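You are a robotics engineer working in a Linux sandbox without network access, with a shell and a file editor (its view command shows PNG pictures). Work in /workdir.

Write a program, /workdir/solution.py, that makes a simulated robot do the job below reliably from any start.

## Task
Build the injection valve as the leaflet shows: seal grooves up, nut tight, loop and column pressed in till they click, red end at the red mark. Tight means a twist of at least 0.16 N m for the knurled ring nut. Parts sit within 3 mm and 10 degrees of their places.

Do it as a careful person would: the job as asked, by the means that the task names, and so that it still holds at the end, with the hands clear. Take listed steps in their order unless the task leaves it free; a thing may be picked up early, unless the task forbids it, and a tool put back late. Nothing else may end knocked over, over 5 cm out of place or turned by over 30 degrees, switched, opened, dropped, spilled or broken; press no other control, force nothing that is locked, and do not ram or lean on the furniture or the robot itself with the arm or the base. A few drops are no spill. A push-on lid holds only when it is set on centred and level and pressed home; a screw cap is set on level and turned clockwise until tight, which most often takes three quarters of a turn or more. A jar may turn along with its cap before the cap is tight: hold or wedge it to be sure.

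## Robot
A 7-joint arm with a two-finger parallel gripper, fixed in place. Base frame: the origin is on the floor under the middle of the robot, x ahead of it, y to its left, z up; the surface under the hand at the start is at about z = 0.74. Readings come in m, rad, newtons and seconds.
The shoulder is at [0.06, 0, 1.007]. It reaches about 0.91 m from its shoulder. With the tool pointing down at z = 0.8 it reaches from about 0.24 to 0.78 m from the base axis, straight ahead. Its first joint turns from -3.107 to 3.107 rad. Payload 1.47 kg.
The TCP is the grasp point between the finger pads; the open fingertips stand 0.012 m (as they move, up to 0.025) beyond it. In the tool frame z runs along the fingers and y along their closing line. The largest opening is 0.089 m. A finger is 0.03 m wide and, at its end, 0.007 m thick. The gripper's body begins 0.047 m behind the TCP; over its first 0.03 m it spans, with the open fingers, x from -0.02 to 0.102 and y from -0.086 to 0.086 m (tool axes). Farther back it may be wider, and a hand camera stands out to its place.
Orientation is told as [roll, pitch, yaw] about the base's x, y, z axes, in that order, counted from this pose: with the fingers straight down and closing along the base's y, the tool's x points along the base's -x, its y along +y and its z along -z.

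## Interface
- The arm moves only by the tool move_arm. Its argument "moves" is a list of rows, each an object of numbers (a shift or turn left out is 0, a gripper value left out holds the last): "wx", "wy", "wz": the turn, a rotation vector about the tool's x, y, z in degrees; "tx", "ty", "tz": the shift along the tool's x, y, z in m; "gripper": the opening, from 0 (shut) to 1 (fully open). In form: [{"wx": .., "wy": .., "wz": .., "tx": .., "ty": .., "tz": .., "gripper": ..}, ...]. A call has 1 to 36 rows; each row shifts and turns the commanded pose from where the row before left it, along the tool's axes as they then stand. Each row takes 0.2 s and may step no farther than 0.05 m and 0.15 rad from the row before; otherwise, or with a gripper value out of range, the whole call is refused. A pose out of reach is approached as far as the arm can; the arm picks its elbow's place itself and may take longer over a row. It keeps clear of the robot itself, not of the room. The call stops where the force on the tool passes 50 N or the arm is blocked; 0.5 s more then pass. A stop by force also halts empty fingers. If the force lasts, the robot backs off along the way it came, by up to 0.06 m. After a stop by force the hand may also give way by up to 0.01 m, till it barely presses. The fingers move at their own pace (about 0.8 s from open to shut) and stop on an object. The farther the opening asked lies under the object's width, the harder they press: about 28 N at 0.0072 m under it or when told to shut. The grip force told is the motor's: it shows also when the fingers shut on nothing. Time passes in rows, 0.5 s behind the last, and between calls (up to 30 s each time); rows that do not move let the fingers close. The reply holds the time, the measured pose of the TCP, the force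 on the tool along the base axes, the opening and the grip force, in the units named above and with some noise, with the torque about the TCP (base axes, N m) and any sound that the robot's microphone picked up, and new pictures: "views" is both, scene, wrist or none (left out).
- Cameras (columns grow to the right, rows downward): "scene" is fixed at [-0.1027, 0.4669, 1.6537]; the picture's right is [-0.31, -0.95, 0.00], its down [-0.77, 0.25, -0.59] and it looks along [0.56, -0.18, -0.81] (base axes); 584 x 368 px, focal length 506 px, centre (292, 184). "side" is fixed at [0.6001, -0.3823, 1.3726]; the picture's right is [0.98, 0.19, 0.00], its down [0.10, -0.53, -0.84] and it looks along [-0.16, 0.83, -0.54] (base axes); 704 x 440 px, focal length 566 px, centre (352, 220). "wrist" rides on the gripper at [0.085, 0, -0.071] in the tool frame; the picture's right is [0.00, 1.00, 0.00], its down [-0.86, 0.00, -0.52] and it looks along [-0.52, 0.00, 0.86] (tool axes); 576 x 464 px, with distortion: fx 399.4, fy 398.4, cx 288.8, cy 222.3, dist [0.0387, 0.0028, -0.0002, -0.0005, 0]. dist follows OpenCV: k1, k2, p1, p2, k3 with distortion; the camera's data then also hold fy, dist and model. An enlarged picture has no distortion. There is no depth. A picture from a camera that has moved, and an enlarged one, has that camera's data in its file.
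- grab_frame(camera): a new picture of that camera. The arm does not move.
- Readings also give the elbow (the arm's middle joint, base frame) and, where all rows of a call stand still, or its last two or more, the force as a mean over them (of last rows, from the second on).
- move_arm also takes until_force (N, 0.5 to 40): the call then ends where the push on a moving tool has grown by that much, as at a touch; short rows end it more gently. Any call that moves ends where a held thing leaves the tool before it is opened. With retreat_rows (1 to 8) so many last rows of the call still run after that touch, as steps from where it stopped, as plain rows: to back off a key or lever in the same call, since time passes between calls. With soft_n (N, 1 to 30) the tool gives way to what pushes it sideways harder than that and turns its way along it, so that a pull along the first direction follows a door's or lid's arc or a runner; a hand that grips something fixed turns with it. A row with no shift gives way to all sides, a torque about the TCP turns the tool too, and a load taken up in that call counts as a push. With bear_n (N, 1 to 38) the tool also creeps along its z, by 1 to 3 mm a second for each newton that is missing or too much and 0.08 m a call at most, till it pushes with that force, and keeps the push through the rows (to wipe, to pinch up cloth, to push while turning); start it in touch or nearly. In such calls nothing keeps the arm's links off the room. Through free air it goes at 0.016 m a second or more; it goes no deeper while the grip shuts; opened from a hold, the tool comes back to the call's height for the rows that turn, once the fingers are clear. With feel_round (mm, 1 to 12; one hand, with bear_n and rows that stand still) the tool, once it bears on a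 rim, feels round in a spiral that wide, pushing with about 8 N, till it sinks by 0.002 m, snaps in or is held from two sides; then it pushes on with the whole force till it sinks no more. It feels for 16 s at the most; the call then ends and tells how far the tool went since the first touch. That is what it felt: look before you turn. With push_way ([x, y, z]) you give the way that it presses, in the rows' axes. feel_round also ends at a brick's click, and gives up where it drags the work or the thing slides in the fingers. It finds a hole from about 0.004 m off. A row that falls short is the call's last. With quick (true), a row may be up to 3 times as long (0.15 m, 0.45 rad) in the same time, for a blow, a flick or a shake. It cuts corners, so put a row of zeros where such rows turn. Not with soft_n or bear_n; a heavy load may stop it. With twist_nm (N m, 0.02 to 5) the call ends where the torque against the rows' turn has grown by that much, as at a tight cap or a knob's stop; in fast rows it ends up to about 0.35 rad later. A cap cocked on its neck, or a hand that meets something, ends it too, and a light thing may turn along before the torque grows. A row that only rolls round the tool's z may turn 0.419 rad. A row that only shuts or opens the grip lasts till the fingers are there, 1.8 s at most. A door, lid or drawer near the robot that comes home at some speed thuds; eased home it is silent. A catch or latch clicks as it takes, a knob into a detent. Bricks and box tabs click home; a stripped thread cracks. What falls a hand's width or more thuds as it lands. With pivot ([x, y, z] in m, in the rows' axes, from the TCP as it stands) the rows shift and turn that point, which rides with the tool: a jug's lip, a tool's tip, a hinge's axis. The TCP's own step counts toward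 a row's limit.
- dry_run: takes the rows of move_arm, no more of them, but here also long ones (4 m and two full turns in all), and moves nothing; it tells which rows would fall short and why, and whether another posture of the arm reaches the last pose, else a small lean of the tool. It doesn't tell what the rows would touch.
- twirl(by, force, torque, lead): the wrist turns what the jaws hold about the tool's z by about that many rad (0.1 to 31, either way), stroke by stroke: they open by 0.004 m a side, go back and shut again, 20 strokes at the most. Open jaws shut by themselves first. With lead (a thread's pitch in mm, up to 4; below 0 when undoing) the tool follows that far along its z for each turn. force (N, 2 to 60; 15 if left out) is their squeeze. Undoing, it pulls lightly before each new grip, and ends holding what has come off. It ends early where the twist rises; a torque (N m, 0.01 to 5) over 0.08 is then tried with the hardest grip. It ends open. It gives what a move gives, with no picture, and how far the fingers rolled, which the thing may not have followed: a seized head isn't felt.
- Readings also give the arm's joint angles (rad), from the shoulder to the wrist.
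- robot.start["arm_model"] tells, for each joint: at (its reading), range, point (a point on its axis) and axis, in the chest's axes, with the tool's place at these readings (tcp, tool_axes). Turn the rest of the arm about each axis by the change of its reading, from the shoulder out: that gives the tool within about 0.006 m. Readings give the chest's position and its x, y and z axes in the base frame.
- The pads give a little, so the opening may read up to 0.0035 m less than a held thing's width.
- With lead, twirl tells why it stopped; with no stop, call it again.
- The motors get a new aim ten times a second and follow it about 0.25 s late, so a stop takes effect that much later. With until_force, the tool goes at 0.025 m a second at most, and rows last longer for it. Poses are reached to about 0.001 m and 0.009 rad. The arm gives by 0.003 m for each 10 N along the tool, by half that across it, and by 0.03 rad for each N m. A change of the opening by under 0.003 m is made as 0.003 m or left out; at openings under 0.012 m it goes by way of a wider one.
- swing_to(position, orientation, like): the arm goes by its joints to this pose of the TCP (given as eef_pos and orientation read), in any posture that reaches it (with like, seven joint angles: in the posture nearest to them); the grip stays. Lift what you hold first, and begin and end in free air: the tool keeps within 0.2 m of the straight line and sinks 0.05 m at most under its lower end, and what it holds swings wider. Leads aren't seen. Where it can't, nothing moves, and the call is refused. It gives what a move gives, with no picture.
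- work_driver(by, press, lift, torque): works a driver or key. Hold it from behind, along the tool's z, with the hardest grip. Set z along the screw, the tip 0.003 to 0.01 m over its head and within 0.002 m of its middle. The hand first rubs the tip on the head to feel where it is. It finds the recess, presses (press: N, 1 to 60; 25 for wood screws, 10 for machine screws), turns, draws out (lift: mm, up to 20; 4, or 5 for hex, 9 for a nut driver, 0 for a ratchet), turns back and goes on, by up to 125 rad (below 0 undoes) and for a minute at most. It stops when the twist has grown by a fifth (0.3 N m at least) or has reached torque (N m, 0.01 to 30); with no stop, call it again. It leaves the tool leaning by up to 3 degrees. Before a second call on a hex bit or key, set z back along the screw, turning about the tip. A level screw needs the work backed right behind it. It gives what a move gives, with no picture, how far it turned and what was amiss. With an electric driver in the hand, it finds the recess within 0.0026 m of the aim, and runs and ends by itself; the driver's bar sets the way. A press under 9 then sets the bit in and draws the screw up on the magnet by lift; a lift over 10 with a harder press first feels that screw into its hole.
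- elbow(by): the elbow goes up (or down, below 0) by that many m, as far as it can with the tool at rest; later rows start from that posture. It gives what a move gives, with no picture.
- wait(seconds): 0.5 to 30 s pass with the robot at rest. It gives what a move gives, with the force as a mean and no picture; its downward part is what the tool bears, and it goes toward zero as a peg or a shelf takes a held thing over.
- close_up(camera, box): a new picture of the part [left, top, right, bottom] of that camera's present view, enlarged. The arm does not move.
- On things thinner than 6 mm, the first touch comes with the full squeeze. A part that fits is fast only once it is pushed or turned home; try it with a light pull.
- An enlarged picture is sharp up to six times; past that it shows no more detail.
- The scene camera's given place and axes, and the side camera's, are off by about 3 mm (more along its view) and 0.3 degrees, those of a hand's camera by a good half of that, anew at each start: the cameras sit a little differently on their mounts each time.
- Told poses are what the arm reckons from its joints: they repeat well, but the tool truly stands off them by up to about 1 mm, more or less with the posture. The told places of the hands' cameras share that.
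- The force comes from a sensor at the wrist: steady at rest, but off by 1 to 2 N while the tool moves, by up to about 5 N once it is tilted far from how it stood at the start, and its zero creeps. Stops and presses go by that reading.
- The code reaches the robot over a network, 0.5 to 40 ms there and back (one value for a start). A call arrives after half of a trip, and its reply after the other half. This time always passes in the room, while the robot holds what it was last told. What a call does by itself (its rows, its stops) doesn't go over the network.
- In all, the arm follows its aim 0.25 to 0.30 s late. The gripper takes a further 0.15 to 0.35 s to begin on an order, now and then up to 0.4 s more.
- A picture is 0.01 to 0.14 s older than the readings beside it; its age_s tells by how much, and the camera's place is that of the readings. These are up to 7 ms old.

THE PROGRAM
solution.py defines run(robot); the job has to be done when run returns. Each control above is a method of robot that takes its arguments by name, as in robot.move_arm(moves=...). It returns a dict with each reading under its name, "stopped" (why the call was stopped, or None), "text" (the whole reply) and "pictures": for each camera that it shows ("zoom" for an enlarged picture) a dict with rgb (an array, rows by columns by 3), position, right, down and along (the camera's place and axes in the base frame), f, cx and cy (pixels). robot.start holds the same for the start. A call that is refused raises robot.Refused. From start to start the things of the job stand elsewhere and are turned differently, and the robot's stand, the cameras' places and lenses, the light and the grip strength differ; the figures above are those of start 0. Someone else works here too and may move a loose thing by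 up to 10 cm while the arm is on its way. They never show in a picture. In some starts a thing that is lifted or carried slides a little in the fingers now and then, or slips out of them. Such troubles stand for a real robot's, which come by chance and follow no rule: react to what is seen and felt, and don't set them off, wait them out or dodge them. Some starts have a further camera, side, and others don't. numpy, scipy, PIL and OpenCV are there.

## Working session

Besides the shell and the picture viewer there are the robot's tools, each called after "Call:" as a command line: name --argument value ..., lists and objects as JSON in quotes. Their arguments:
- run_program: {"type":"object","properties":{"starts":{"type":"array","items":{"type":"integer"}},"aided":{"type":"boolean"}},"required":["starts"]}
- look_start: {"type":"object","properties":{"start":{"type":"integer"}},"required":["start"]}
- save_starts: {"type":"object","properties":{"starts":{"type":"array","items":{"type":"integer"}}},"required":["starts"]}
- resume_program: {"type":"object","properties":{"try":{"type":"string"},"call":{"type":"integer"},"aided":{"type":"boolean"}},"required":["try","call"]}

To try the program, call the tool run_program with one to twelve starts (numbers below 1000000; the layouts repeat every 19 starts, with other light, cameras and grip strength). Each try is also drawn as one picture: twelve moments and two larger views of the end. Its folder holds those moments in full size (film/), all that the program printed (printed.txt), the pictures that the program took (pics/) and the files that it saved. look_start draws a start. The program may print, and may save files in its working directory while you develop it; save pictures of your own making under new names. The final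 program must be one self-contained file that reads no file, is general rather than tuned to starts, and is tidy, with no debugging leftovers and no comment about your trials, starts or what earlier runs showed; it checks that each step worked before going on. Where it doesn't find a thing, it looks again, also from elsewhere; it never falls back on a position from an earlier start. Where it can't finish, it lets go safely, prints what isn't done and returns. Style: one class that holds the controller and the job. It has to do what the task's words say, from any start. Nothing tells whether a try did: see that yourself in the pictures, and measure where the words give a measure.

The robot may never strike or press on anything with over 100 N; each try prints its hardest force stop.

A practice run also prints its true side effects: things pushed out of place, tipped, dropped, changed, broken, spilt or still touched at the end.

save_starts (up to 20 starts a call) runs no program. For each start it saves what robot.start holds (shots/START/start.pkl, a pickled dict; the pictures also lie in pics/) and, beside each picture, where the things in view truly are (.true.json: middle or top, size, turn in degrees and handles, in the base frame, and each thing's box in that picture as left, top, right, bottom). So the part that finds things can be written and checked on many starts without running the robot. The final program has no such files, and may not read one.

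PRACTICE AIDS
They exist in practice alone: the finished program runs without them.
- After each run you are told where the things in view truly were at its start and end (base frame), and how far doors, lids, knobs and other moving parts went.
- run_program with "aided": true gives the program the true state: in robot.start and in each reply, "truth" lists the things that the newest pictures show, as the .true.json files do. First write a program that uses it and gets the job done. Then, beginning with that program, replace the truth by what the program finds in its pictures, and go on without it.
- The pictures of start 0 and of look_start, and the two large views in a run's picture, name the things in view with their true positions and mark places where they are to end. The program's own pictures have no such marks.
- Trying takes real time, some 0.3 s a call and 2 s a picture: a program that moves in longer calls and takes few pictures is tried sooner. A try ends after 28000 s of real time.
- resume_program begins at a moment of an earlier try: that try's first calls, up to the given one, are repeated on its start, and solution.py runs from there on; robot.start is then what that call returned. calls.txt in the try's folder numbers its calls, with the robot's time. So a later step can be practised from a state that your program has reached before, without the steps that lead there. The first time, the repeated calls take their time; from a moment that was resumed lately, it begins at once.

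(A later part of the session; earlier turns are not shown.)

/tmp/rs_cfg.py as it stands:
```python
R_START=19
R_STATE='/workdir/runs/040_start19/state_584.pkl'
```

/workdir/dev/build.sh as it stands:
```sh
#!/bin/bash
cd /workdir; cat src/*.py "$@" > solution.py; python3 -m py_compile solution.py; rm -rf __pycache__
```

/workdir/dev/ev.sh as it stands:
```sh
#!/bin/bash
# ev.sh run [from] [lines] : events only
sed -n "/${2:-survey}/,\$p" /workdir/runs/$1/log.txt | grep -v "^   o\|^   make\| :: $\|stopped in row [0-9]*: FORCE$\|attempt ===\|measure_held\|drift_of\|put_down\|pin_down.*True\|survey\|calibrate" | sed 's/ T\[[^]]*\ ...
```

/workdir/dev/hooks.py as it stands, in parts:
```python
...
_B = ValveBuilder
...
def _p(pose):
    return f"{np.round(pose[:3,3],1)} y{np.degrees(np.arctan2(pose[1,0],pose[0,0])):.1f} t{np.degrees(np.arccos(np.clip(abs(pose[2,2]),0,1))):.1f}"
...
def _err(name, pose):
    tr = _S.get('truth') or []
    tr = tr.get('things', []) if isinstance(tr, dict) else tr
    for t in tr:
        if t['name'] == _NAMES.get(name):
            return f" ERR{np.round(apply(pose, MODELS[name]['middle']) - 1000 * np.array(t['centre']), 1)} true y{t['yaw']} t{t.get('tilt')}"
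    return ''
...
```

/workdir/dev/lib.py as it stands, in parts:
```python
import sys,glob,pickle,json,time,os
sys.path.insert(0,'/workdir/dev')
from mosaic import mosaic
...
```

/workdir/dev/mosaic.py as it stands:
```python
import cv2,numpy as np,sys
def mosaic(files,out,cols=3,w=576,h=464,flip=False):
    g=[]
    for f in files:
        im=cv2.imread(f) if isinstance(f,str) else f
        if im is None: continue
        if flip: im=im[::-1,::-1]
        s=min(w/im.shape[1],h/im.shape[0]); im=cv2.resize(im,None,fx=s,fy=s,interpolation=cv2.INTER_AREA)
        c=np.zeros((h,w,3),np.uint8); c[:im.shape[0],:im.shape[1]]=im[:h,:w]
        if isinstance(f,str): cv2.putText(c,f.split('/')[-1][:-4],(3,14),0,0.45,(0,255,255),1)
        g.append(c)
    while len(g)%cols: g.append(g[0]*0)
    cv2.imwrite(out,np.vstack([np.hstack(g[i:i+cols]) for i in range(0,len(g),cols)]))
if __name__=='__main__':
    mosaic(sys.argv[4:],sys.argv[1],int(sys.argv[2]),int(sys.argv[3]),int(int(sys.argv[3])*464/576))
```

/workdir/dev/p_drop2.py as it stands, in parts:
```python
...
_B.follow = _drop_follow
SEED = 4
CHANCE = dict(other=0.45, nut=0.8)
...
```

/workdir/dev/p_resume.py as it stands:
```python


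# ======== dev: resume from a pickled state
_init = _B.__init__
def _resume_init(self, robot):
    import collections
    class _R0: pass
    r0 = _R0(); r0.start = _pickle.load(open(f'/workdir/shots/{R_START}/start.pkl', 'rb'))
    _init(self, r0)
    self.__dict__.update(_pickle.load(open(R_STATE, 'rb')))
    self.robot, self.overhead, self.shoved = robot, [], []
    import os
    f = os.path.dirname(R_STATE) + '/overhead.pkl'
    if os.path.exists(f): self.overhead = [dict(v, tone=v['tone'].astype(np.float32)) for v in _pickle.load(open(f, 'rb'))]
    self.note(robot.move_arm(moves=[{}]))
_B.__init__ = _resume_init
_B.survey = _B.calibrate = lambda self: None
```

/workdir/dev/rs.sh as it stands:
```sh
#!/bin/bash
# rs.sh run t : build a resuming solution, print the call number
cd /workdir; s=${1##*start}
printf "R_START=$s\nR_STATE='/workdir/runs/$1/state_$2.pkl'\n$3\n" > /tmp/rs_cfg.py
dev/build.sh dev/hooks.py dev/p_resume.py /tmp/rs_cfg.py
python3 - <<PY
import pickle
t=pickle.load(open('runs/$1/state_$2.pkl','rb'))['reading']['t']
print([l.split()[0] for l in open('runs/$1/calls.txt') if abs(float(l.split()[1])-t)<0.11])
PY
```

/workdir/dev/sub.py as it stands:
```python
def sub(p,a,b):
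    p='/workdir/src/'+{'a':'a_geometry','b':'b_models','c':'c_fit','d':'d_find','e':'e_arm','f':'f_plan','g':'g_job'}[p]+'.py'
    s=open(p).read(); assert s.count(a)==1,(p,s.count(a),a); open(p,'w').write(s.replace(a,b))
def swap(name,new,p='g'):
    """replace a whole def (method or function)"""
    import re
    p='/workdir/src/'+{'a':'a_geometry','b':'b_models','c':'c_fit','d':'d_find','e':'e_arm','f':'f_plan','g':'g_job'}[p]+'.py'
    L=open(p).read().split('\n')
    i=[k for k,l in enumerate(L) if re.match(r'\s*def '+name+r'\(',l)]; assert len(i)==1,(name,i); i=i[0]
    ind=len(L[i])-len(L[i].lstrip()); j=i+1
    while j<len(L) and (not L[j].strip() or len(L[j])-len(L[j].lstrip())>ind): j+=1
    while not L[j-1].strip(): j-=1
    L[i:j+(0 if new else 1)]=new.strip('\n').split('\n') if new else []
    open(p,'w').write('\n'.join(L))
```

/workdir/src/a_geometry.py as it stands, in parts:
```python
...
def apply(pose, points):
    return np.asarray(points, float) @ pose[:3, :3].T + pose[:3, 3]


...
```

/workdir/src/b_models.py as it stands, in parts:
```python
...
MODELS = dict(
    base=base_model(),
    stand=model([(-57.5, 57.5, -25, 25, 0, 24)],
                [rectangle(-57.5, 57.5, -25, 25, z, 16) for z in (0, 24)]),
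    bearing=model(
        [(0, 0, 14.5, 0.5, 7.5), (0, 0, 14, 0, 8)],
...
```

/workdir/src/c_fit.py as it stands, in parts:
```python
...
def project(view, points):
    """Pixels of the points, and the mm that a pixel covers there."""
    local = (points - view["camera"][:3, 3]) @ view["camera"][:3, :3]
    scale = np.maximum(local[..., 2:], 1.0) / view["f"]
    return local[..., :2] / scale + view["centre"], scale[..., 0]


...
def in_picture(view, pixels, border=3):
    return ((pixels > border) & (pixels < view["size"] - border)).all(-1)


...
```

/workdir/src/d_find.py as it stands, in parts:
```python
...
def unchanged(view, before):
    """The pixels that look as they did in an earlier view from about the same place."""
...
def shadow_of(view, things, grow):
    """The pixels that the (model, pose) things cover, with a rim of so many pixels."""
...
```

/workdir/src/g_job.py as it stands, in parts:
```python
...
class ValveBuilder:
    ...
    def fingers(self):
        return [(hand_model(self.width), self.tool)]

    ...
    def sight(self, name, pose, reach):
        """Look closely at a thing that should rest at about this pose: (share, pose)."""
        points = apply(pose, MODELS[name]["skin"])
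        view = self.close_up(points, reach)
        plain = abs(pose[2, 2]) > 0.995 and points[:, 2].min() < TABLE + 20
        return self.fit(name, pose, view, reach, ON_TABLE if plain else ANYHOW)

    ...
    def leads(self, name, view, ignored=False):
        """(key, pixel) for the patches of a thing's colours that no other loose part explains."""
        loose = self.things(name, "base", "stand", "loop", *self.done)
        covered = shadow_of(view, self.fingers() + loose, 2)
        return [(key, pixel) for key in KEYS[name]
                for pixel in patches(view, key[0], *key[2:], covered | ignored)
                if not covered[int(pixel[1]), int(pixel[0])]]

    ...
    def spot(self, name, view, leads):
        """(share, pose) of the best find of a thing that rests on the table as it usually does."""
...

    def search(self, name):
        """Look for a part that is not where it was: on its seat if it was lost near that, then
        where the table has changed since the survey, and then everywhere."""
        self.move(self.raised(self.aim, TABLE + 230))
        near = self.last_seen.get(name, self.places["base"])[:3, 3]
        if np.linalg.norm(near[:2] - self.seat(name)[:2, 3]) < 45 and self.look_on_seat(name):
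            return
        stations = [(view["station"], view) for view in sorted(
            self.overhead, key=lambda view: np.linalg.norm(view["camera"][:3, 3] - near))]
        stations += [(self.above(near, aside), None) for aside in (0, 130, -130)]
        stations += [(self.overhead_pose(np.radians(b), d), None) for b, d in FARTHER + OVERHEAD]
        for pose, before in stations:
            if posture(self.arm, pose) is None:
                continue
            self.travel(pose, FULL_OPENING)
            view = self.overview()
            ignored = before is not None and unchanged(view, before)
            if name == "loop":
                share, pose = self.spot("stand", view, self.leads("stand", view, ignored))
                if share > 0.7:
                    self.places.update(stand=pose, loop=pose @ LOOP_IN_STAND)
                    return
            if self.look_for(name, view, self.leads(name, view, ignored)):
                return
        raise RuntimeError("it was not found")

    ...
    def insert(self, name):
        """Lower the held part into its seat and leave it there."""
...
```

```bash
cd /workdir && dev/ev.sh 042_start19 pin_down 30 | cut -c1-110; dev/rs.sh 040_start32 134
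```

```text
[594] pin_down loop 0.64 ERR[-1.3 -0.7 -0.3] true y55.0 t91
[594 cpu3] search loop [503.6 650. 744.7] y54.9 t90.0 up0.0 ERR[-1.3 -0.7 -0.3] true y55.0 t91
[594 cpu2] grip loop NONE
[616 cpu1] shove loop [535.3 611.2 832.5] y135.5 t17.2
[629] pin_down loop 0.62 ERR[-1.6 -0.2 -0.2] true y54.0 t91
[629 cpu3] search loop [521.6 632. 744.8] y53.7 t90.0 up0.0 ERR[-1.6 -0.2 -0.2] true y54.0 t91
[629 cpu2] grip loop NONE
[649] shove loop [545.9 583. 833.1] y113.5 t17.3
[658] pin_down loop 0.65 ERR[-1.3 -0.8 0.1] true y55.0 t91
[658] search loop [523.4 623.7 745.1] y55.2 t90.0 up0.0 ERR[-1.3 -0.8 0.1] true y55.0 t91
[658 cpu2] grip loop NONE
[679] shove loop [535.8 608.7 827.7] y134.9 t16.9
[690] pin_down loop 0.57 ERR[-1.2 0.7 -0.4] true y53.0 t91
[690] search loop [547.4 606.4 744.6] y52.4 t90.0 up-0.0 ERR[-1.2 0.7 -0.4] true y53.0 t91
[690 cpu2] grip loop NONE
[709] shove loop [548.3 552.4 834.7] y68.4 t17.2
[719] pin_down loop 0.64 ERR[-1. -0.3 0.6] true y52.0 t91
[719 cpu3] search loop [545.9 603.9 745.6] y51.5 t90.0 up0.0 ERR[-1. -0.3 0.6] true y52.0 t91
[719 cpu2] grip loop NONE
[739] shove loop [562.7 590.8 829.9] y135.1 t17.2
[752] pin_down loop 0.75 ERR[-1.8 -0.6 0.1] true y30.0 t91
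[752 cpu4] search loop [573.2 587.3 745.1] y29.3 t90.0 up-0.0 ERR[-1.8 -0.6 0.1] true y30.0 t91
[752 cpu2] grip loop NONE
[771] shove loop [578.9 545.4 831.5] y44.4 t34.3
[781] pin_down loop 0.72 ERR[-1.1 0. 0.7] true y7.0 t91
[781 cpu4] search loop [556.4 571.5 745.7] y6.6 t90.0 up-0.0 ERR[-1.1 0. 0.7] true y7.0 t91
[781] grip loop direct tilt 32>-58
[812] inspect loop [1.47 1.77 0.01] ERR[0.1 0.3 0.2] true y134.0 t0
[817] swing True j[ 0.9 0.3 0. 1.4 -0. 1.4 0.2]
[828] F[ 0.1 1.4 18.9] w0.0 tool [391.7 468.7 940.1] y44.9 t1.2 :: heard: snap
['100']
```

Call:
resume_program --try "040_start32" --call 100 --aided true

```text
start 32: the program ran to its end; ended at 736 s after 246 calls; force stops 0; side effects: none; picture: runs/043_start32/film.png
truly, at the start (base frame, m): thrust bearing middle [0.493, 0.594, 0.744], turned 138.0 degrees; rotor shaft middle [0.554, 0.52, 0.759], turned 163.0 degrees; rotor seal middle [0.291, 0.548, 0.744], turned -11.0 degrees; stator ring middle [0.37, 0.333, 0.753], turned -21.0 degrees; stator middle [0.483, 0.285, 0.751], turned 47.0 degrees; waste vial middle [0.596, 0.34, 0.764], turned -100.0 degrees; knurled ring nut middle [0.526, 0.216, 0.765], turned -147.0 degrees; sample loop middle [0.426, 0.57, 0.788], turned -33.0 degrees; trap column middle [0.548, 0.352, 0.747], turned 40.0 degrees; yellow stopcock middle [0.644, 0.197, 0.775], turned -45.0 degrees; blue sorbent cartridge middle [0.678, 0.231, 0.777], turned -45.0 degrees; blue fraction tube middle [0.709, 0.262, 0.789], turned -45.0 degrees; blue stopcock middle [0.675, 0.166, 0.775], turned -45.0 degrees; yellow sorbent cartridge middle [0.709, 0.2, 0.777], turned -45.0 degrees; red fraction tube middle [0.74, 0.231, 0.789], turned -45.0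 degrees; red stopcock middle [0.706, 0.135, 0.775], turned -45.0 degrees
truly, at the end (base frame, m): thrust bearing middle [0.392, 0.471, 0.817], turned 123.0 degrees; rotor shaft middle [0.393, 0.47, 0.818], turned -46.0 degrees; rotor seal middle [0.393, 0.471, 0.835], turned -46.0 degrees; stator ring middle [0.393, 0.47, 0.826], turned -45.0 degrees; stator middle [0.393, 0.47, 0.85], turned 135.0 degrees; waste vial middle [0.481, 0.417, 0.809], turned -93.0 degrees; knurled ring nut middle [0.392, 0.47, 0.827], turned -130.0 degrees; sample loop middle [0.393, 0.47, 0.885], turned -45.0 degrees; trap column middle [0.439, 0.387, 0.797], turned -45.0 degrees; valve parts stand middle [0.405, 0.583, 0.752], turned -33.0 degrees; valve leaflet middle [0.668, 0.681, 0.873], turned -58.0 degrees
The valve is built.
```

```bash
cd /workdir && dev/ev.sh 043_start32 pin_down 12 | cut -c1-120; echo; grep -B12 -A3 "doesn't go in" runs/040_start18/log.txt | grep -v "^   o" | sed 's/ T\[[^]]*\]//' | cut -c1-150; echo; grep -v "^   o" runs/040_start29/log.txt | grep -B9 -A8 "sits badly" | sed 's/ T\[[^]]*\]//' | cut -c1-150; sed -i 's/^SEED = 4/SEED = 5/' dev/p_drop2.py; dev/build.sh dev/hooks.py dev/p_drop2.py
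```

```text
[149] pin_down rotor 0.49 ERR[ 0.3 -1. 0.1] true y131.0 t58
[149 cpu5] search rotor [452.8 517.8 741.4] y140.9 t58.4 up0.5 ERR[ 0.3 -1. 0.1] true y131.0 t58
[149 cpu50] grip rotor NONE
[195] shove rotor [506.7 485.7 852.5] y157.3 t0.3
[213] pin_down rotor 0.48 ERR[-0.1 -0.1 0.3] true y45.0 t90
[213 cpu7] search rotor [456.8 516. 754.3] y44.8 t90.0 up0.0 ERR[-0.1 -0.1 0.3] true y45.0 t90
[213 cpu40] grip rotor NONE
[261] shove rotor [495.9 489.2 849.3] y-112.6 t0.4
[268] swing True j[ 1.1 0.3 -0. 1.4 0. 0.9 -0. ]
[279] pin_down rotor 0.65 ERR[-0.1 -0.4 -1.2] true y153.0 t58
[279 cpu7] search rotor [472. 499.9 740. ] y142.6 t58.0 up0.5 ERR[-0.1 -0.4 -1.2] true y153.0 t58
[279 cpu7] grip rotor DETOUR [427.7 307.2 740. ] y-145.4 t0.0 tilt -16>42

[752]  F[-0.2 -1.4  0.9] w54.8 part [  0.4  -0.  140.7] y94.8 t0.0 :: 
[752] measure_held held [25.5 -0.2 37.4] y86.4 t51.1 ERR[ 0.6 -1.9  0.4] true y-58.0 t180
[752] drift_of stator [-0.78 -0.88] yaw-0.2
[754]  F[-0.3 -1.2  1.4] w54.8 part [  1.1  -2.  123. ] y94.8 t0.2 :: 
[756]  F[-0.2 -1.1  2.6] w54.8 part [  1.1  -1.8 120.8] y94.8 t0.2 :: stopped in row 7: FORCE
[760]  F[-1.1 -1.2  8.7] w54.8 part [  1.   -1.2 120.8] y94.7 t0.0 :: 
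[761]  F[-0.1 -1.3  1.1] w54.8 part [  1.3  -0.9 120.2] y94.7 t0.1 :: stopped in row 4: FORCE
[766]  F[ 2.  -1.2  0.9] w54.8 part [  1.6  -1.5 117.7] y94.7 t0.2 :: 
[767]  F[ 0.9 -0.9  0.2] w54.8 part [  1.5  -1.3 115.9] y94.7 t0.3 :: stopped in row 5: FORCE
[769]  F[-0.5 -1.3  1.1] w54.8 part [  2.4  -2.4 141. ] y94.6 t0.1 :: 
install nut: it doesn't go in
[769 cpu8] attempt === ('nut',) False
[770]  F[-0.2 -1.5  1.1] w54.8 part [  2.   -3.  155.8] y94.6 t0.1 :: 
[774]  F[ 0.2 -0.8  0.7] w54.8 part [-124.6  -59.6   67.1] y94.1 t9.8 :: 

[418] pin_down rotor 0.00 ERR[ 84.  391.1  -0.9] true y104.0 t90
[427] swing True j[ 1.5 -0.8  0.   2.7  0.   0.7 -0. ]
[428] pin_down rotor 0.16 ERR[-338.2  453.     5.1] true y104.0 t90
[460] swing True j[-0.5 -0.5 -0.   2.5 -0.   0.6  0. ]
[461] pin_down rotor 0.54 ERR[ 2.  -0.4  1.8] true y104.0 t90
[461 cpu125] search rotor [586.9 -85.  756.8] y104.3 t89.8 up-0.0 ERR[ 2.  -0.4  1.8] true y104.0 t90
[461 cpu5] choose_grip rotor DETOUR [586.  -86.4 740. ] y39.0 t0.0 tilt 51>-42 open 39 held [10.2  0.  43.8] y-4.6 t42.2
[474 cpu4] choose_grip rotor DETOUR [586.  -86.4 740. ] y26.1 t0.0 tilt 51>-42 open 39 held [ 7.1  0.  43.9] y12.8 t42.0
[488]  F[-0.2 -0.5  0.8] w28.5 part [240.6  26.5  24.1] y-165.9 t90.0 :: 
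install rotor: it sits badly in the fingers
[488 cpu212] attempt === ('rotor',) False
[489]  F[-0.2 -0.5  1. ] w28.5 part [240.3  26.2  38.8] y-165.9 t90.0 :: 
[497]  F[-0.2 -0.4  1. ] w28.5 part [241.5  25.8  49.3] y-30.8 t89.8 :: 
[498]  F[-0.3 -0.4  0.9] w28.5 part [242.5  25.8  33.8] y-30.9 t89.8 :: 
[498] measure_held held [ 7.1  0.3 44.5] y12.8 t42.1 ERR[ 1.8 -1.   0. ] true y-121.0 t90
[499]  F[ 0.  -0.8  1. ] w28.5 part [241.8  26.7  19.6] y-33.2 t89.8 :: 
[502]  F[-0.2  0.   2. ] w28.5 part [242.   26.7  13.6] y-33.3 t89.8 :: stopped in row 9: FORCE
[505] put_down put down
```

Call:
run_program --starts '[48,49,50,52,53,58]' --aided true

```text
start 48: the program ran to its end; ended at 824 s after 455 calls; force stops 0; side effects: none; picture: runs/044_start48/film.png
truly, at the start (base frame, m): thrust bearing middle [0.603, -0.061, 0.744], turned -65.0 degrees; rotor shaft middle [0.738, 0.115, 0.759], turned -162.0 degrees; rotor seal middle [0.413, 0.239, 0.744], turned 150.0 degrees; stator ring middle [0.815, 0.321, 0.753], turned -18.0 degrees; stator middle [0.683, -0.153, 0.751], turned -88.0 degrees; waste vial middle [0.686, 0.161, 0.764], turned 25.0 degrees; knurled ring nut middle [0.48, -0.143, 0.765], turned 95.0 degrees; sample loop middle [0.638, 0.243, 0.788], turned -111.0 degrees; trap column middle [0.485, -0.02, 0.747], turned 112.0 degrees; yellow stopcock middle [0.544, -0.216, 0.775], turned -90.0 degrees; blue stopcock middle [0.544, -0.26, 0.775], turned -90.0 degrees; blue sorbent cartridge middle [0.593, -0.216, 0.777], turned -90.0 degrees; yellow sorbent cartridge middle [0.593, -0.26, 0.777], turned -90.0 degrees; blue fraction tube middle [0.637, -0.216, 0.789], turned -90.0 degrees; red stopcock middle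 [0.544, -0.304, 0.775], turned -90.0 degrees; red fraction tube middle [0.637, -0.26, 0.789], turned -90.0 degrees
truly, at the end (base frame, m): thrust bearing middle [0.56, 0.155, 0.817], turned -37.0 degrees; rotor shaft middle [0.56, 0.155, 0.818], turned -91.0 degrees; rotor seal middle [0.561, 0.155, 0.835], turned 89.0 degrees; stator ring middle [0.56, 0.155, 0.826], turned -90.0 degrees; stator middle [0.56, 0.155, 0.85], turned -90.0 degrees; waste vial middle [0.585, 0.055, 0.809], turned 8.0 degrees; knurled ring nut middle [0.56, 0.155, 0.827], turned 143.0 degrees; sample loop middle [0.56, 0.155, 0.885], turned -89.0 degrees; trap column middle [0.534, 0.063, 0.797], turned -90.0 degrees; valve parts stand middle [0.647, 0.266, 0.752], turned -111.0 degrees; valve leaflet middle [0.913, 0.056, 0.873], turned -92.0 degrees
install bearing: FD | install rotor: FD | install stator: FD | install loop: FD | install loop: it sits badly in the fingers | install column: FD | The valve is built.

start 49: the program ran to its end; ended at 670 s after 362 calls; force stops 0; side effects: none; picture: runs/044_start49/film.png
truly, at the start (base frame, m): thrust bearing middle [0.451, 0.272, 0.744], turned 88.0 degrees; rotor shaft middle [0.725, 0.309, 0.759], turned 16.0 degrees; rotor seal middle [0.372, 0.049, 0.744], turned 25.0 degrees; stator ring middle [0.357, 0.179, 0.753], turned 11.0 degrees; stator middle [0.547, 0.055, 0.751], turned -45.0 degrees; waste vial middle [0.538, 0.388, 0.764], turned -63.0 degrees; knurled ring nut middle [0.74, 0.053, 0.765], turned 31.0 degrees; sample loop middle [0.386, 0.248, 0.788], turned -3.0 degrees; trap column middle [0.606, 0.292, 0.747], turned 82.0 degrees; valve parts stand middle [0.362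, 0.25, 0.752], turned -3.0 degrees
truly, at the end (base frame, m): thrust bearing middle [0.495, 0.161, 0.817], turned 114.0 degrees; rotor shaft middle [0.495, 0.161, 0.818], turned 180.0 degrees; rotor seal middle [0.495, 0.161, 0.835], turned 0.0 degrees; stator ring middle [0.495, 0.16, 0.826], turned 0.0 degrees; stator middle [0.495, 0.161, 0.85], turned 0.0 degrees; waste vial middle [0.595, 0.184, 0.809], turned -74.0 degrees; knurled ring nut middle [0.495, 0.16, 0.827], turned 64.0 degrees; sample loop middle [0.495, 0.161, 0.885], turned -1.0 degrees; trap column middle [0.587, 0.134, 0.797], turned 0.0 degrees; valve parts stand middle [0.361, 0.25, 0.752], turned -3.0 degrees; valve leaflet middle [0.534, 0.544, 0.873], turned -5.0 degrees; blue fraction tube middle [0.866, 0.237, 0.789], turned 0.0 degrees; blue sorbent cartridge middle [0.866, 0.193, 0.777], turned 0.0 degrees; yellow stopcock middle [0.866, 0.145, 0.775], turned 0.0 degrees
truly, parts that move: centrifuge speed dial turns from 0 (shut) to 140 (open) degrees: 0 at the start, 0 to 0 on the way, 0 at the end
install bearing: FD | install ring: FD | install nut: FD | install loop: FD | The valve is built.

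start 50: the program ran to its end; ended at 1077 s after 713 calls; force stops 0; side effects: iv shaft was dropped, not set down; iv nut was dropped, not set down; iv stator was dropped, not set down; picture: runs/044_start50/film.png
truly, at the start (base frame, m): thrust bearing middle [0.515, 0.385, 0.744], turned -7.0 degrees; rotor shaft middle [0.665, 0.329, 0.759], turned 67.0 degrees; rotor seal middle [0.413, 0.464, 0.744], turned -67.0 degrees; stator ring middle [0.643, 0.21, 0.753], turned -17.0 degrees; stator middle [0.718, 0.166, 0.751], turned 80.0 degrees; waste vial middle [0.481, 0.126, 0.764], turned -169.0 degrees; knurled ring nut middle [0.515, 0.024, 0.765], turned -91.0 degrees; sample loop middle [0.635, 0.412, 0.788], turned -115.0 degrees; trap column middle [0.654, 0.092, 0.747], turned -112.0 degrees; yellow stopcock middle [0.544, -0.066, 0.775], turned -90.0 degrees; blue stopcock middle [0.544, -0.11, 0.775], turned -90.0 degrees; blue sorbent cartridge middle [0.593, -0.066, 0.777], turned -90.0 degrees; red stopcock middle [0.544, -0.154, 0.775], turned -90.0 degrees; yellow sorbent cartridge middle [0.593, -0.11, 0.777], turned -90.0 degrees; blue fraction tube middle [0.637, -0.066, 0.789], turned -90.0 degrees; red sorbent cartridge middle [0.593, -0.154, 0.777], turned -90.0 degrees
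truly, at the end (base frame, m): thrust bearing middle [0.56, 0.305, 0.817], turned 9.0 degrees; rotor shaft middle [0.56, 0.305, 0.818], turned 90.0 degrees; rotor seal middle [0.561, 0.305, 0.835], turned -90.0 degrees; stator ring middle [0.56, 0.305, 0.826], turned -90.0 degrees; stator middle [0.56, 0.305, 0.85], turned 90.0 degrees; waste vial middle [0.481, 0.126, 0.764], turned -169.0 degrees; knurled ring nut middle [0.19, -0.09, 0.073], turned 74.0 degrees; sample loop middle [0.635, 0.412, 0.788], turned -115.0 degrees; trap column middle [0.654, 0.092, 0.747], turned -112.0 degrees; vacuum gauge middle [0.681, -0.11, 0.788], turned -90.0 degrees; blue fraction tube middle [0.637, -0.066, 0.789], turned -90.0 degrees; red fraction tube middle [0.637, -0.11, 0.789], turned -90.0 degrees; valve leaflet middle [0.931, 0.143, 0.873], turned -101.0 degrees; blue sorbent cartridge middle [0.593, -0.066, 0.777], turned -90.0 degrees; yellow fraction tube middle [0.637, -0.154, 0.789], turned -90.0 degrees; yellow sorbent cartridge middle [0.593, -0.11, 0.777], turned -90.0 degrees
install bearing: FD | install rotor: FD | install ring: FD | install stator: FD | install nut: FD | install nut: it was not found | install nut: it was not found | install nut: it was not found | install nut: it was not found | install nut: it was not found | install nut: it was not found | Not fitted: ring nut, sample loop, trap column, waste vial

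start 52: the program ran to its end; ended at 1504 s after 1006 calls; force stops 0; side effects: none; picture: runs/044_start52/film.png
truly, at the start (base frame, m): thrust bearing middle [0.292, 0.649, 0.744], turned -21.0 degrees; rotor shaft middle [0.209, 0.425, 0.759], turned 49.0 degrees; rotor seal middle [0.209, 0.514, 0.744], turned 38.0 degrees; stator ring middle [0.267, 0.398, 0.753], turned 67.0 degrees; stator middle [0.458, 0.606, 0.751], turned 53.0 degrees; waste vial middle [0.592, 0.385, 0.764], turned 124.0 degrees; knurled ring nut middle [0.44, 0.254, 0.765], turned -97.0 degrees; sample loop middle [0.492, 0.679, 0.788], turned -68.0 degrees; trap column middle [0.519, 0.376, 0.747], turned -13.0 degrees
truly, at the end (base frame, m): thrust bearing middle [0.322, 0.541, 0.817], turned -22.0 degrees; rotor shaft middle [0.322, 0.541, 0.818], turned -45.0 degrees; rotor seal middle [0.323, 0.54, 0.835], turned -46.0 degrees; stator ring middle [0.322, 0.541, 0.826], turned 135.0 degrees; stator middle [0.322, 0.541, 0.85], turned 135.0 degrees; waste vial middle [0.614, 0.409, 0.764], turned 111.0 degrees; knurled ring nut middle [0.322, 0.541, 0.827], turned -157.0 degrees; sample loop middle [0.322, 0.541, 0.885], turned -45.0 degrees; trap column middle [0.608, 0.393, 0.747], turned -3.0 degrees; vacuum tank middle [0.816, 0.132, 0.786], turned -45.0 degrees; red stopcock middle [0.635, 0.205, 0.775], turned -45.0 degrees; red sorbent cartridge middle [0.67, 0.24, 0.777], turned -45.0 degrees; yellow fraction tube middle [0.701, 0.271, 0.789], turned -45.0 degrees; blue stopcock middle [0.604, 0.236, 0.775], turned -45.0 degrees; collecting rack middle [0.944, -0.074, 0.78], turned -45.0 degrees; yellow sorbent cartridge middle [0.639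, 0.271, 0.777], turned -45.0 degrees
install seal: FD | install ring: FD | install stator: FD | install nut: FD | install nut: it slipped out of the fingers | install nut: the arm was held up on its way | install column: it slipped out of the fingers | install column: it was not found | install column: it was not found | install column: it was not found | install column: it was not found | install column: it was not found | install column: it was not found | Not fitted: trap column, waste vial

start 53: the program ran to its end; ended at 1337 s after 828 calls; force stops 0; side effects: iv seal on the floor; picture: runs/044_start53/film.png
truly, at the start (base frame, m): thrust bearing middle [0.587, 0.269, 0.744], turned 129.0 degrees; rotor shaft middle [0.397, 0.148, 0.759], turned -165.0 degrees; rotor seal middle [0.344, 0.167, 0.744], turned -119.0 degrees; stator ring middle [0.467, 0.019, 0.753], turned -35.0 degrees; stator middle [0.532, 0.341, 0.751], turned -61.0 degrees; waste vial middle [0.664, 0.113, 0.764], turned 94.0 degrees; knurled ring nut middle [0.757, 0.008, 0.765], turned 42.0 degrees; sample loop middle [0.402, 0.289, 0.788], turned -28.0 degrees; trap column middle [0.68, 0.251, 0.747], turned 113.0 degrees
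truly, at the end (base frame, m): thrust bearing middle [0.495, 0.16, 0.817], turned 160.0 degrees; rotor shaft middle [0.495, 0.16, 0.818], turned 180.0 degrees; rotor seal middle [-0.05, 0.448, 0.004], turned -80.0 degrees; stator ring middle [0.467, 0.019, 0.753], turned -35.0 degrees; stator middle [0.532, 0.341, 0.751], turned -61.0 degrees; waste vial middle [0.664, 0.113, 0.764], turned 94.0 degrees; knurled ring nut middle [0.757, 0.008, 0.765], turned 42.0 degrees; sample loop middle [0.402, 0.289, 0.788], turned -28.0 degrees; trap column middle [0.68, 0.251, 0.747], turned 113.0 degrees; yellow stopcock middle [0.866, 0.145, 0.775], turned 0.0 degrees; blue sorbent cartridge middle [0.866, 0.193, 0.777], turned 0.0 degrees; blue stopcock middle [0.91, 0.145, 0.775], turned 0.0 degrees; blue fraction tube middle [0.866, 0.237, 0.789], turned 0.0 degrees; yellow sorbent cartridge middle [0.91, 0.193, 0.777], turned 0.0 degrees; red stopcock middle [0.954, 0.145, 0.775], turned 0.0 degrees; red fraction tube middle [0.91, 0.237, 0.789], turned 0.0 degrees
truly, parts that move: centrifuge speed dial turns from 0 (shut) to 140 (open) degrees: 0 at the start, 0 to 0 on the way, 0 at the end
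install rotor: FD | install seal: FD | install seal: it was not found | install seal: it was not found | install seal: it was not found | install seal: it was not found | install seal: it was not found | install seal: it was not found | Not fitted: rotor seal, stator ring, stator, ring nut, sample loop, trap column, waste vial

start 58: the program ran to its end; ended at 844 s after 435 calls; force stops 0; side effects: none; picture: runs/044_start58/film.png
truly, at the start (base frame, m): thrust bearing middle [0.609, 0.049, 0.744], turned -115.0 degrees; rotor shaft middle [0.642, 0.1, 0.759], turned -6.0 degrees; rotor seal middle [0.537, 0.407, 0.744], turned 117.0 degrees; stator ring middle [0.7, 0.175, 0.753], turned 130.0 degrees; stator middle [0.776, 0.045, 0.751], turned -46.0 degrees; waste vial middle [0.689, 0.101, 0.764], turned 83.0 degrees; knurled ring nut middle [0.362, 0.104, 0.765], turned 93.0 degrees; sample loop middle [0.673, 0.267, 0.788], turned -88.0 degrees; trap column middle [0.397, 0.235, 0.747], turned 179.0 degrees; yellow stopcock middle [0.544, -0.066, 0.775], turned -90.0 degrees; blue sorbent cartridge middle [0.593, -0.066, 0.777], turned -90.0 degrees
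truly, at the end (base frame, m): thrust bearing middle [0.56, 0.305, 0.817], turned -81.0 degrees; rotor shaft middle [0.56, 0.305, 0.818], turned -90.0 degrees; rotor seal middle [0.56, 0.306, 0.835], turned 90.0 degrees; stator ring middle [0.56, 0.305, 0.826], turned 90.0 degrees; stator middle [0.56, 0.305, 0.85], turned -90.0 degrees; waste vial middle [0.584, 0.205, 0.809], turned 103.0 degrees; knurled ring nut middle [0.56, 0.305, 0.827], turned -138.0 degrees; sample loop middle [0.56, 0.305, 0.885], turned -90.0 degrees; trap column middle [0.534, 0.213, 0.797], turned -90.0 degrees; valve parts stand middle [0.673, 0.291, 0.752], turned -88.0 degrees; valve leaflet middle [0.94, 0.188, 0.873], turned -90.0 degrees
install bearing: FD | install seal: it slipped out of the fingers | install stator: FD | install stator: it slipped out of the fingers | install nut: FD | install loop: FD | install vial: FD | The valve is built.
```

```bash
cd /workdir && grep -v "^   o" runs/044_start52/log.txt | sed -n '/install nut: it slipped/,$p' | sed 's/ T\[[^]]*\]//' | grep -v "measure_held\|drift\|attempt" | cut -c1-140 | grep -n "" | sed -n '1,14p'; echo ...; grep -v "^   o" runs/044_start52/log.txt | grep -B4 -A12 "install column: it slipped" | sed 's/ T\[[^]]*\]//' | cut -c1-150; echo; for f in runs/*/log.txt; do grep -v "^   o" $f | awk -v f=$f '/slipped out/{n=$2; w=1; next} w&&/ search /{match($0,/true.*/); print f, n, $(NF-12), substr($0,RSTART); w=0} w&&/not found/{print f,n,"NOT FOUND"; w=0}'; done | sed 's/runs.//; s/.log.txt//' | awk '{printf "%s %s %s | ", $1,$2,$NF} END{print ""}'
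```

```text
1:install nut: it slipped out of the fingers
2:[405] swing True j[ 0.5 -0.7  0.   2.4 -0.   0.9  0. ]
3:[410] pin_down nut 0.91 ERR[ 0.8 -0.1 -0.3] true y-52.0 t90
4:[410 cpu2] search nut [476.  222.7 767.7] y127.4 t90.0 up-0.0 ERR[ 0.8 -0.1 -0.3] true y-52.0 t90
5:[410 cpu10] choose_grip nut DETOUR [457.2 276.7 744.8] y-43.7 t10.0 tilt 37>-48 open 65 held [27.5 -0.  38.5] y109.6 t58.0
6:[437]  F[-0.1  0.2 -0.7] w55.1 part [ 332.4 -115.3   37.7] y172.7 t90.0 :: 
7:[445]  F[ 1.1 -0.6 -0.7] w55.1 part [283.  -90.3  63.2] y1.6 t10.0 :: 
8:[447]  F[ 0.2  0.1 -1.2] w55.1 part [282.1 -90.9  25.4] y1.6 t9.9 :: 
9:[448]  F[ 0.1 -0.1 -1.2] w55.1 part [282.  -90.1  10.3] y1.6 t10.1 :: 
10:[450]  F[-0.1  0.3 -0.6] w55.1 part [282. -90.   4.] y1.6 t10.0 :: stopped in row 10: FORCE
11:[453] put_down put down
12:   BORE 0.57 rim 0.44 h50 up1.0 ERR[ 1.3 -0.1  0.1] true y91.0 t180
13:   BORE 0.58 rim 0.43 h0 up-1.0 ERR[ 0.9 -0.2 -0.3] true y91.0 t180
14:[464] pin_down nut 0.78 ERR[ 0.9 -0.2 -0.3] true y91.0 t180
...
[777] press_home {'loop'} F[-0.2 -0.1  0.4] w44.3 tool [322.  542.1 979. ] y74.9 t0.3
[777 cpu2] attempt === ('loop',) True
[777] choose_grip column direct tilt 8>8 open 25 held [28.7 -0.  25.5] y90.1 t82.0
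[791]  F[0.6 0.1 0.3] w15.8 part [254.8  23.8  18. ] y122.5 t90.0 :: 
install column: it slipped out of the fingers
[793] attempt === ('column',) False
[831] pin_down column -0.01 ERR[  33.5 -188.2   34.7] true y-3.0 t60
[841] pin_down column -0.04 ERR[  27.7 -184.6   48. ] true y-3.0 t60
[855] pin_down column 0.19 ERR[  34.2 -185.5   28.7] true y-3.0 t60
[867] swing True j[ 0.  -0.7 -0.   2.3 -0.   0.9  0. ]
[874] pin_down column 0.12 ERR[  38.5 -174.9   28.6] true y-3.0 t60
[876] pin_down column 0.18 ERR[ 150.8 -270.7   17.9] true y-3.0 t60
[884] pin_down column -0.05 ERR[  24.5 -186.4   53.5] true y-3.0 t60
[886] pin_down column 0.01 ERR[131.2 -72.3   0.4] true y-3.0 t60
[891] pin_down column 0.00 ERR[-242.7   61.5   60.4] true y-3.0 t60
[893] swing True j[ 1.  -0.7  0.   2.4  0.   0.9 -0. ]
[903] pin_down column 0.00 ERR[-285.2  105.    69.5] true y-3.0 t60

026_start10 bearing: t0 | 026_start13 ring: t180 | 026_start13 nut: t0 | 026_start18 ring: t0 | 026_start18 stator: t0 | 026_start3 rotor: t58 | 027_start10 ring: t180 | 027_start10 column: t180 | 027_start10 column: t120 | 027_start13 bearing: t0 | 028_start0 rotor: t58 | 028_start0 rotor: t156 | 028_start0 loop: t91 | 028_start0 loop: t91 | 028_start11 seal: t0 | 028_start11 ring: t0 | 030_start10 rotor: t156 | 030_start10 ring: t0 | 030_start10 ring: t0 | 030_start10 stator: t0 | 030_start13 ring: t0 | 030_start18 seal: t0 | 030_start18 stator: t0 | 031_start0 bearing: t0 | 031_start0 seal: t0 | 033_start11 column: t180 | 034_start3 rotor: t58 | 034_start3 ring: t0 | 034_start3 column: t120 | 034_start6 column: t120 | 034_start8 rotor: t58 | 034_start8 rotor: FOUND | 034_start8 rotor: t156 | 035_start8 rotor: t156 | 035_start8 rotor: FOUND | 036_start11 nut: t90 | 038_start12 seal: t180 | 040_start18 rotor: t58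 | 040_start19 nut: t180 | 040_start26 bearing: t0 | 040_start32 rotor: t156 | 044_start52 nut: t90 | 044_start52 column: FOUND | 044_start58 seal: t0 | 044_start58 stator: t0 | 
```

```bash
cd /workdir && awk '$2>790 && $2<830' runs/044_start52/calls.txt | head -14 | cut -c1-100; ls runs/044_start52/pics | grep wrist.png | tr '\n' ' ' | cut -c1-900; grep -B3 -A2 "held up" runs/044_start52/log.txt | cut -c1-200; grep "survey" runs/044_start52/log.txt | cut -c1-600
```

```text
388 790.8 s move_arm
389 792.6 s move_arm
390 794.4 s move_arm
391 800.0 s move_arm
392 800.0 s grab_frame
393 803.3 s move_arm
394 803.3 s grab_frame
395 803.4 s close_up
396 806.0 s move_arm
397 806.0 s grab_frame
398 806.0 s close_up
399 810.3 s move_arm
400 810.3 s grab_frame
401 810.5 s close_up
000_wrist.png 002_wrist.png 005_wrist.png 008_wrist.png 010_wrist.png 017_wrist.png 020_wrist.png 022_wrist.png 033_wrist.png 035_wrist.png 037_wrist.png 045_wrist.png 047_wrist.png 049_wrist.png 054_wrist.png 056_wrist.png 058_wrist.png 061_wrist.png 063_wrist.png 065_wrist.png 067_wrist.png 070_wrist.png 1002_wrist.png 1006_wrist.png 1008_wrist.png 1015_wrist.png 1020_wrist.png 1022_wrist.png 1036_wrist.png 1047_wrist.png 1050_wrist.png 1053_wrist.png 1056_wrist.png 1062_wrist.png 139_wrist.png 178_wrist.png 189_wrist.png 225_wrist.png 262_wrist.png 282_wrist.png 307_wrist.png 330_wrist.png 365_wrist.png 439_wrist.png 441_wrist.png 444_wrist.png 447_wrist.png 450_wrist.png 452_wrist.png 454_wrist.png 456_wrist.png 465_wrist.png 468_wrist.png 475_wrist.png 477_wrist.png 479_wrist.png 486_wrist.png 489_wrist.png 493_wrist.png 505_wrist.png 522_wrist.png 525_wrist.png 531_wrist.png 533_wr
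[563] measure_held held [14.1 -0.2 51.9] y84.8 t42.6 ERR[ 8.  -8.1 -5.1] true y-101.0 t1
[565]  F[ 0.4  0.1 -0.5] T[0.01, 0.11, -0.02] w54.4 part [ 13.5  -1.5 177.9] y76.2 t9.9 :: out of reach, approached as far as the arm can: row 6 (row 6: the arm is stretched; short by 0.002 m and 0.12
[566]  F[ 0.4  0.1 -0.6] T[0.0, 0.11, -0.02] w54.4 part [ 13.9  -3.4 181.8] y76.0 t10.0 :: out of reach, approached as far as the arm can: row 2 (row 2: the arm is stretched; short by 0.005 m and 0.0 
install nut: the arm was held up on its way
[566 cpu92] attempt === ('nut',) False
[567]  F[ 0.6 -0.5 -1.1] T[0.05, 0.11, 0.0] w54.4 part [ 14.3  -3.3 189. ] y76.3 t10.3 :: out of reach, approached as far as the arm can: row 3 (row 3: the arm is stretched; short by 0.004 m and 0.0 r
[39 cpu33] survey nut [444.6 256.5 740.2] y90.0 t0.0; rotor [208.4 427.3 740.1] y49.0 t0.0; ring [268.7 400.7 740.5] y67.1 t0.0; column [520.7 377.7 747.4] y77.2 t90.0; vial [594.  387.1 740.1] y98.6 t0.0; base [322.8 543.5 741.2] y-45.3 t0.0; bearing [295.  652.5 740.1] y90.0 t0.0; seal [210.9 517.2 740.4] y37.5 t0.0; stand [484.6 704.3 740. ] y-68.2 t0.0; stator [460.3 609.6 740.5] y-126.9 t0.0; loop [494.3 680.1 757. ] y-68.2 t0.0
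```

```bash
cd /workdir && python3 dev/mosaic.py m.png 3 500 runs/044_start52/pics/{439,441,444}_wrist.png; grep -v "^   o" runs/044_start52/log.txt | sed -n '/^\[464\] pin_down/,/^\[640/p' | sed 's/ T\[[^]]*\]//' | grep -v "BORE" | cut -c1-135 | head -36
```

```text
[464] pin_down nut 0.78 ERR[ 0.9 -0.2 -0.3] true y91.0 t180
[464] search nut [456.9 270.8 789.7] y90.0 t0.0 up-1.0 ERR[ 0.9 -0.2 -0.3] true y91.0 t180
[464 cpu73] choose_grip nut DETOUR [457.2 276.7 767.6] y147.8 t90.0 tilt 56>-34 open 65 held [20.8  0.  -8.4] y-72.1 t56.0
[510]  F[ 0.   0.2 -0.9] w55.1 part [286.3 -94.2  59.9] y135.3 t0.0 :: 
[515]  F[ 0.2 -0.2 -0.7] w55.1 part [282.  -90.3  75.7] y-166.8 t90.0 :: 
[517]  F[ 0.1 -0.2 -0.9] w55.1 part [282.3 -91.   46.5] y-166.9 t90.0 :: 
[517] measure_held held [20.7  0.6 -9.4] y-72.0 t56.0 ERR[-0.1 -0.6 -0.4] true y148.0 t90
[518]  F[ 0.4  0.  -0.9] w55.1 part [282.9 -91.1  32.3] y-166.9 t89.8 :: 
[521]  F[0.1 0.1 0.5] w55.1 part [282.8 -90.   27.6] y-166.9 t89.8 :: stopped in row 8: FORCE
[524] put_down put down
[534] pin_down nut 0.94 ERR[1.3 0.2 0.2] true y148.0 t90
[534 cpu1] search nut [454.5 279.4 768.6] y-32.0 t89.0 up-0.0 ERR[1.3 0.2 0.2] true y148.0 t90
[534 cpu1] choose_grip nut direct tilt 48>-43 open 65 held [24.5  0.  38.1] y85.0 t43.0
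[552]  F[ 0.2  0.  -0.9] w54.7 part [278.8 -90.7  37. ] y13.1 t90.0 :: 
[561]  F[ 0.4  0.2 -0.7] w54.4 part [ 19.7 -21.5 186.2] y99.5 t16.6 :: 
[563]  F[ 0.3 -0.1 -0.5] w54.4 part [ -0.6  -0.2 139.9] y97.3 t0.1 :: 
[563] measure_held held [14.1 -0.2 51.9] y84.8 t42.6 ERR[ 8.  -8.1 -5.1] true y-101.0 t1
[565]  F[ 0.4  0.1 -0.5] w54.4 part [ 13.5  -1.5 177.9] y76.2 t9.9 :: out of reach, approached as far as the arm can: row 6 (row 6: the
[566]  F[ 0.4  0.1 -0.6] w54.4 part [ 13.9  -3.4 181.8] y76.0 t10.0 :: out of reach, approached as far as the arm can: row 2 (row 2: th
install nut: the arm was held up on its way
[566 cpu92] attempt === ('nut',) False
[567]  F[ 0.6 -0.5 -1.1] w54.4 part [ 14.3  -3.3 189. ] y76.3 t10.3 :: out of reach, approached as far as the arm can: row 3 (row 3: th
[572]  F[ 0.8  0.  -0.5] w54.4 part [ -20.5 -140.7   67.9] y78.9 t0.2 :: 
[575]  F[ 0.3 -0.4 -0.8] w54.4 part [ -20.7 -141.    20.8] y78.9 t0.2 :: 
[575] measure_held held [18.6  0.3 41.6] y85.2 t41.5 ERR[ 0.9 -0.5  0.2] true y-119.0 t1
[579]  F[ 0.4  0.1 -0.8] w54.4 part [ -19.9 -140.3   60.9] y33.7 t0.4 :: 
[582]  F[ 0.5  0.2 -1. ] w54.4 part [ -20.4 -140.2   20.7] y33.8 t0.1 :: 
[582] measure_held held [19.   0.3 41.2] y85.4 t41.7 ERR[ 0.2 -0.5 -0.4] true y-164.0 t0
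[583]  F[ 0.8  0.  -1. ] w54.4 part [ -20.2 -140.     5.2] y33.7 t0.2 :: 
[585]  F[ 0.2 -0.2  1.1] w54.4 part [ -20.9 -139.9    0.3] y33.7 t0.2 :: stopped in row 9: FORCE
[588 cpu1] put_down put down
[594] swing True j[ 1.  -0.7  0.   2.4  0.   0.9 -0. ]
[598] pin_down nut 0.84 ERR[ 0.9  0.2 -0.4] true y-164.0 t0
[598] search nut [209.9 458.2 739.6] y90.0 t0.0 up1.0 ERR[ 0.9  0.2 -0.4] true y-164.0 t0
[598] choose_grip nut direct tilt 0>-0 open 65 held [ 0.   0.  47.8] y-15.0 t0.0
[610]  F[ 0.4  0.5 -0.7] w54.7 part [ -20.9 -138.6    9.3] y135.3 t0.0 :: 
```

View /workdir/m.png

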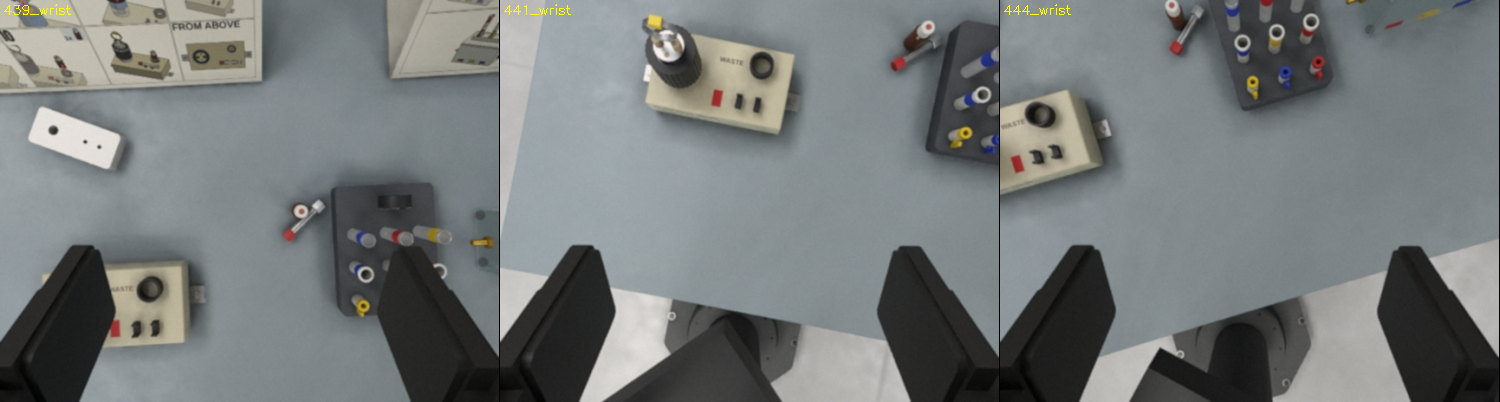

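```bash
cd /workdir && python3 - <<'E'
import sys; sys.path.insert(0,'/workdir/dev')
from sub import *
sub('g','''    def search(self, name):
''','''    def keep_track(self, view):
        """Find anew, or forget, the loose parts that this view shows to have left their places."""
        covered = shadow_of(view, self.fingers(), 25)
        for name in sorted(set(self.places) - self.done - {"base", "stand", "loop"}):
            pixel = project(view, apply(self.places[name], MODELS[name]["middle"]))[0].astype(int)
            if (in_picture(view, pixel, 40) and not covered[pixel[1], pixel[0]]
                    and self.sight(name, self.places[name], 5)[0] < 0.45):
                self.last_seen[name] = self.places.pop(name)
                share, pose = self.spot(name, view, self.leads(name, view))
                if share > 0.65:
                    self.places[name] = pose

    def search(self, name):
''')
sub('g','''            ignored = before is not None and unchanged(view, before)
''','''            self.keep_track(view)
            ignored = before is not None and unchanged(view, before)
''')
E
cat >> dev/hooks.py <<'E'
_kt = _B.keep_track
def _keep_track(self, view):
    old = dict(self.places); _kt(self, view)
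    for k in old:
        if self.places.get(k) is not old[k]: print(f"[{self.reading['t']:.0f}] TRACK {k} was {_p(old[k])}{_err(k, old[k])} now " + (_p(self.places[k]) + _err(k, self.places[k]) if k in self.places else 'forgotten'))
_B.keep_track = _keep_track
E
ls runs/044_start52 | grep state_7
```

```text
state_724.pkl
state_777.pkl
state_793.pkl
```

Call:
save_starts --starts '[52]'

```text
shots/52: start.pkl, pics/000_scene.true.json, pics/000_wrist.true.json, pics/000_side.true.json
```

```bash
cd /workdir && dev/rs.sh 044_start52 793
```

```text
['389']
```

Call:
resume_program --try "044_start52" --call 389 --aided true

```text
start 52: the program ran to its end; ended at 879 s after 60 calls; force stops 0; side effects: none; picture: runs/046_start52/film.png
truly, at the start (base frame, m): thrust bearing middle [0.292, 0.649, 0.744], turned -21.0 degrees; rotor shaft middle [0.209, 0.425, 0.759], turned 49.0 degrees; rotor seal middle [0.209, 0.514, 0.744], turned 38.0 degrees; stator ring middle [0.267, 0.398, 0.753], turned 67.0 degrees; stator middle [0.458, 0.606, 0.751], turned 53.0 degrees; waste vial middle [0.592, 0.385, 0.764], turned 124.0 degrees; knurled ring nut middle [0.44, 0.254, 0.765], turned -97.0 degrees; sample loop middle [0.492, 0.679, 0.788], turned -68.0 degrees; trap column middle [0.519, 0.376, 0.747], turned -13.0 degrees
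truly, at the end (base frame, m): thrust bearing middle [0.322, 0.541, 0.817], turned -22.0 degrees; rotor shaft middle [0.322, 0.541, 0.818], turned -45.0 degrees; rotor seal middle [0.323, 0.54, 0.835], turned -46.0 degrees; stator ring middle [0.322, 0.541, 0.826], turned 135.0 degrees; stator middle [0.322, 0.541, 0.85], turned 135.0 degrees; waste vial middle [0.41, 0.487, 0.809], turned 118.0 degrees; knurled ring nut middle [0.322, 0.541, 0.827], turned -157.0 degrees; sample loop middle [0.322, 0.541, 0.885], turned -45.0 degrees; trap column middle [0.369, 0.457, 0.797], turned -45.0 degrees; valve parts stand middle [0.483, 0.702, 0.752], turned -68.0 degrees
The valve is built.
```

```bash
cd /workdir && grep TRACK runs/046_start52/log.txt | cut -c1-220; cp -r src /tmp/src_bak13; dev/build.sh dev/hooks.py
```

```text
[801] TRACK vial was [594.  387.1 740.1] y98.6 t0.0 ERR[-20.  -22.    0.1] true y111.0 t0 now [614.6 409.3 739.9] y68.0 t0.0 ERR[ 0.6  0.3 -0.1] true y111.0 t0
```

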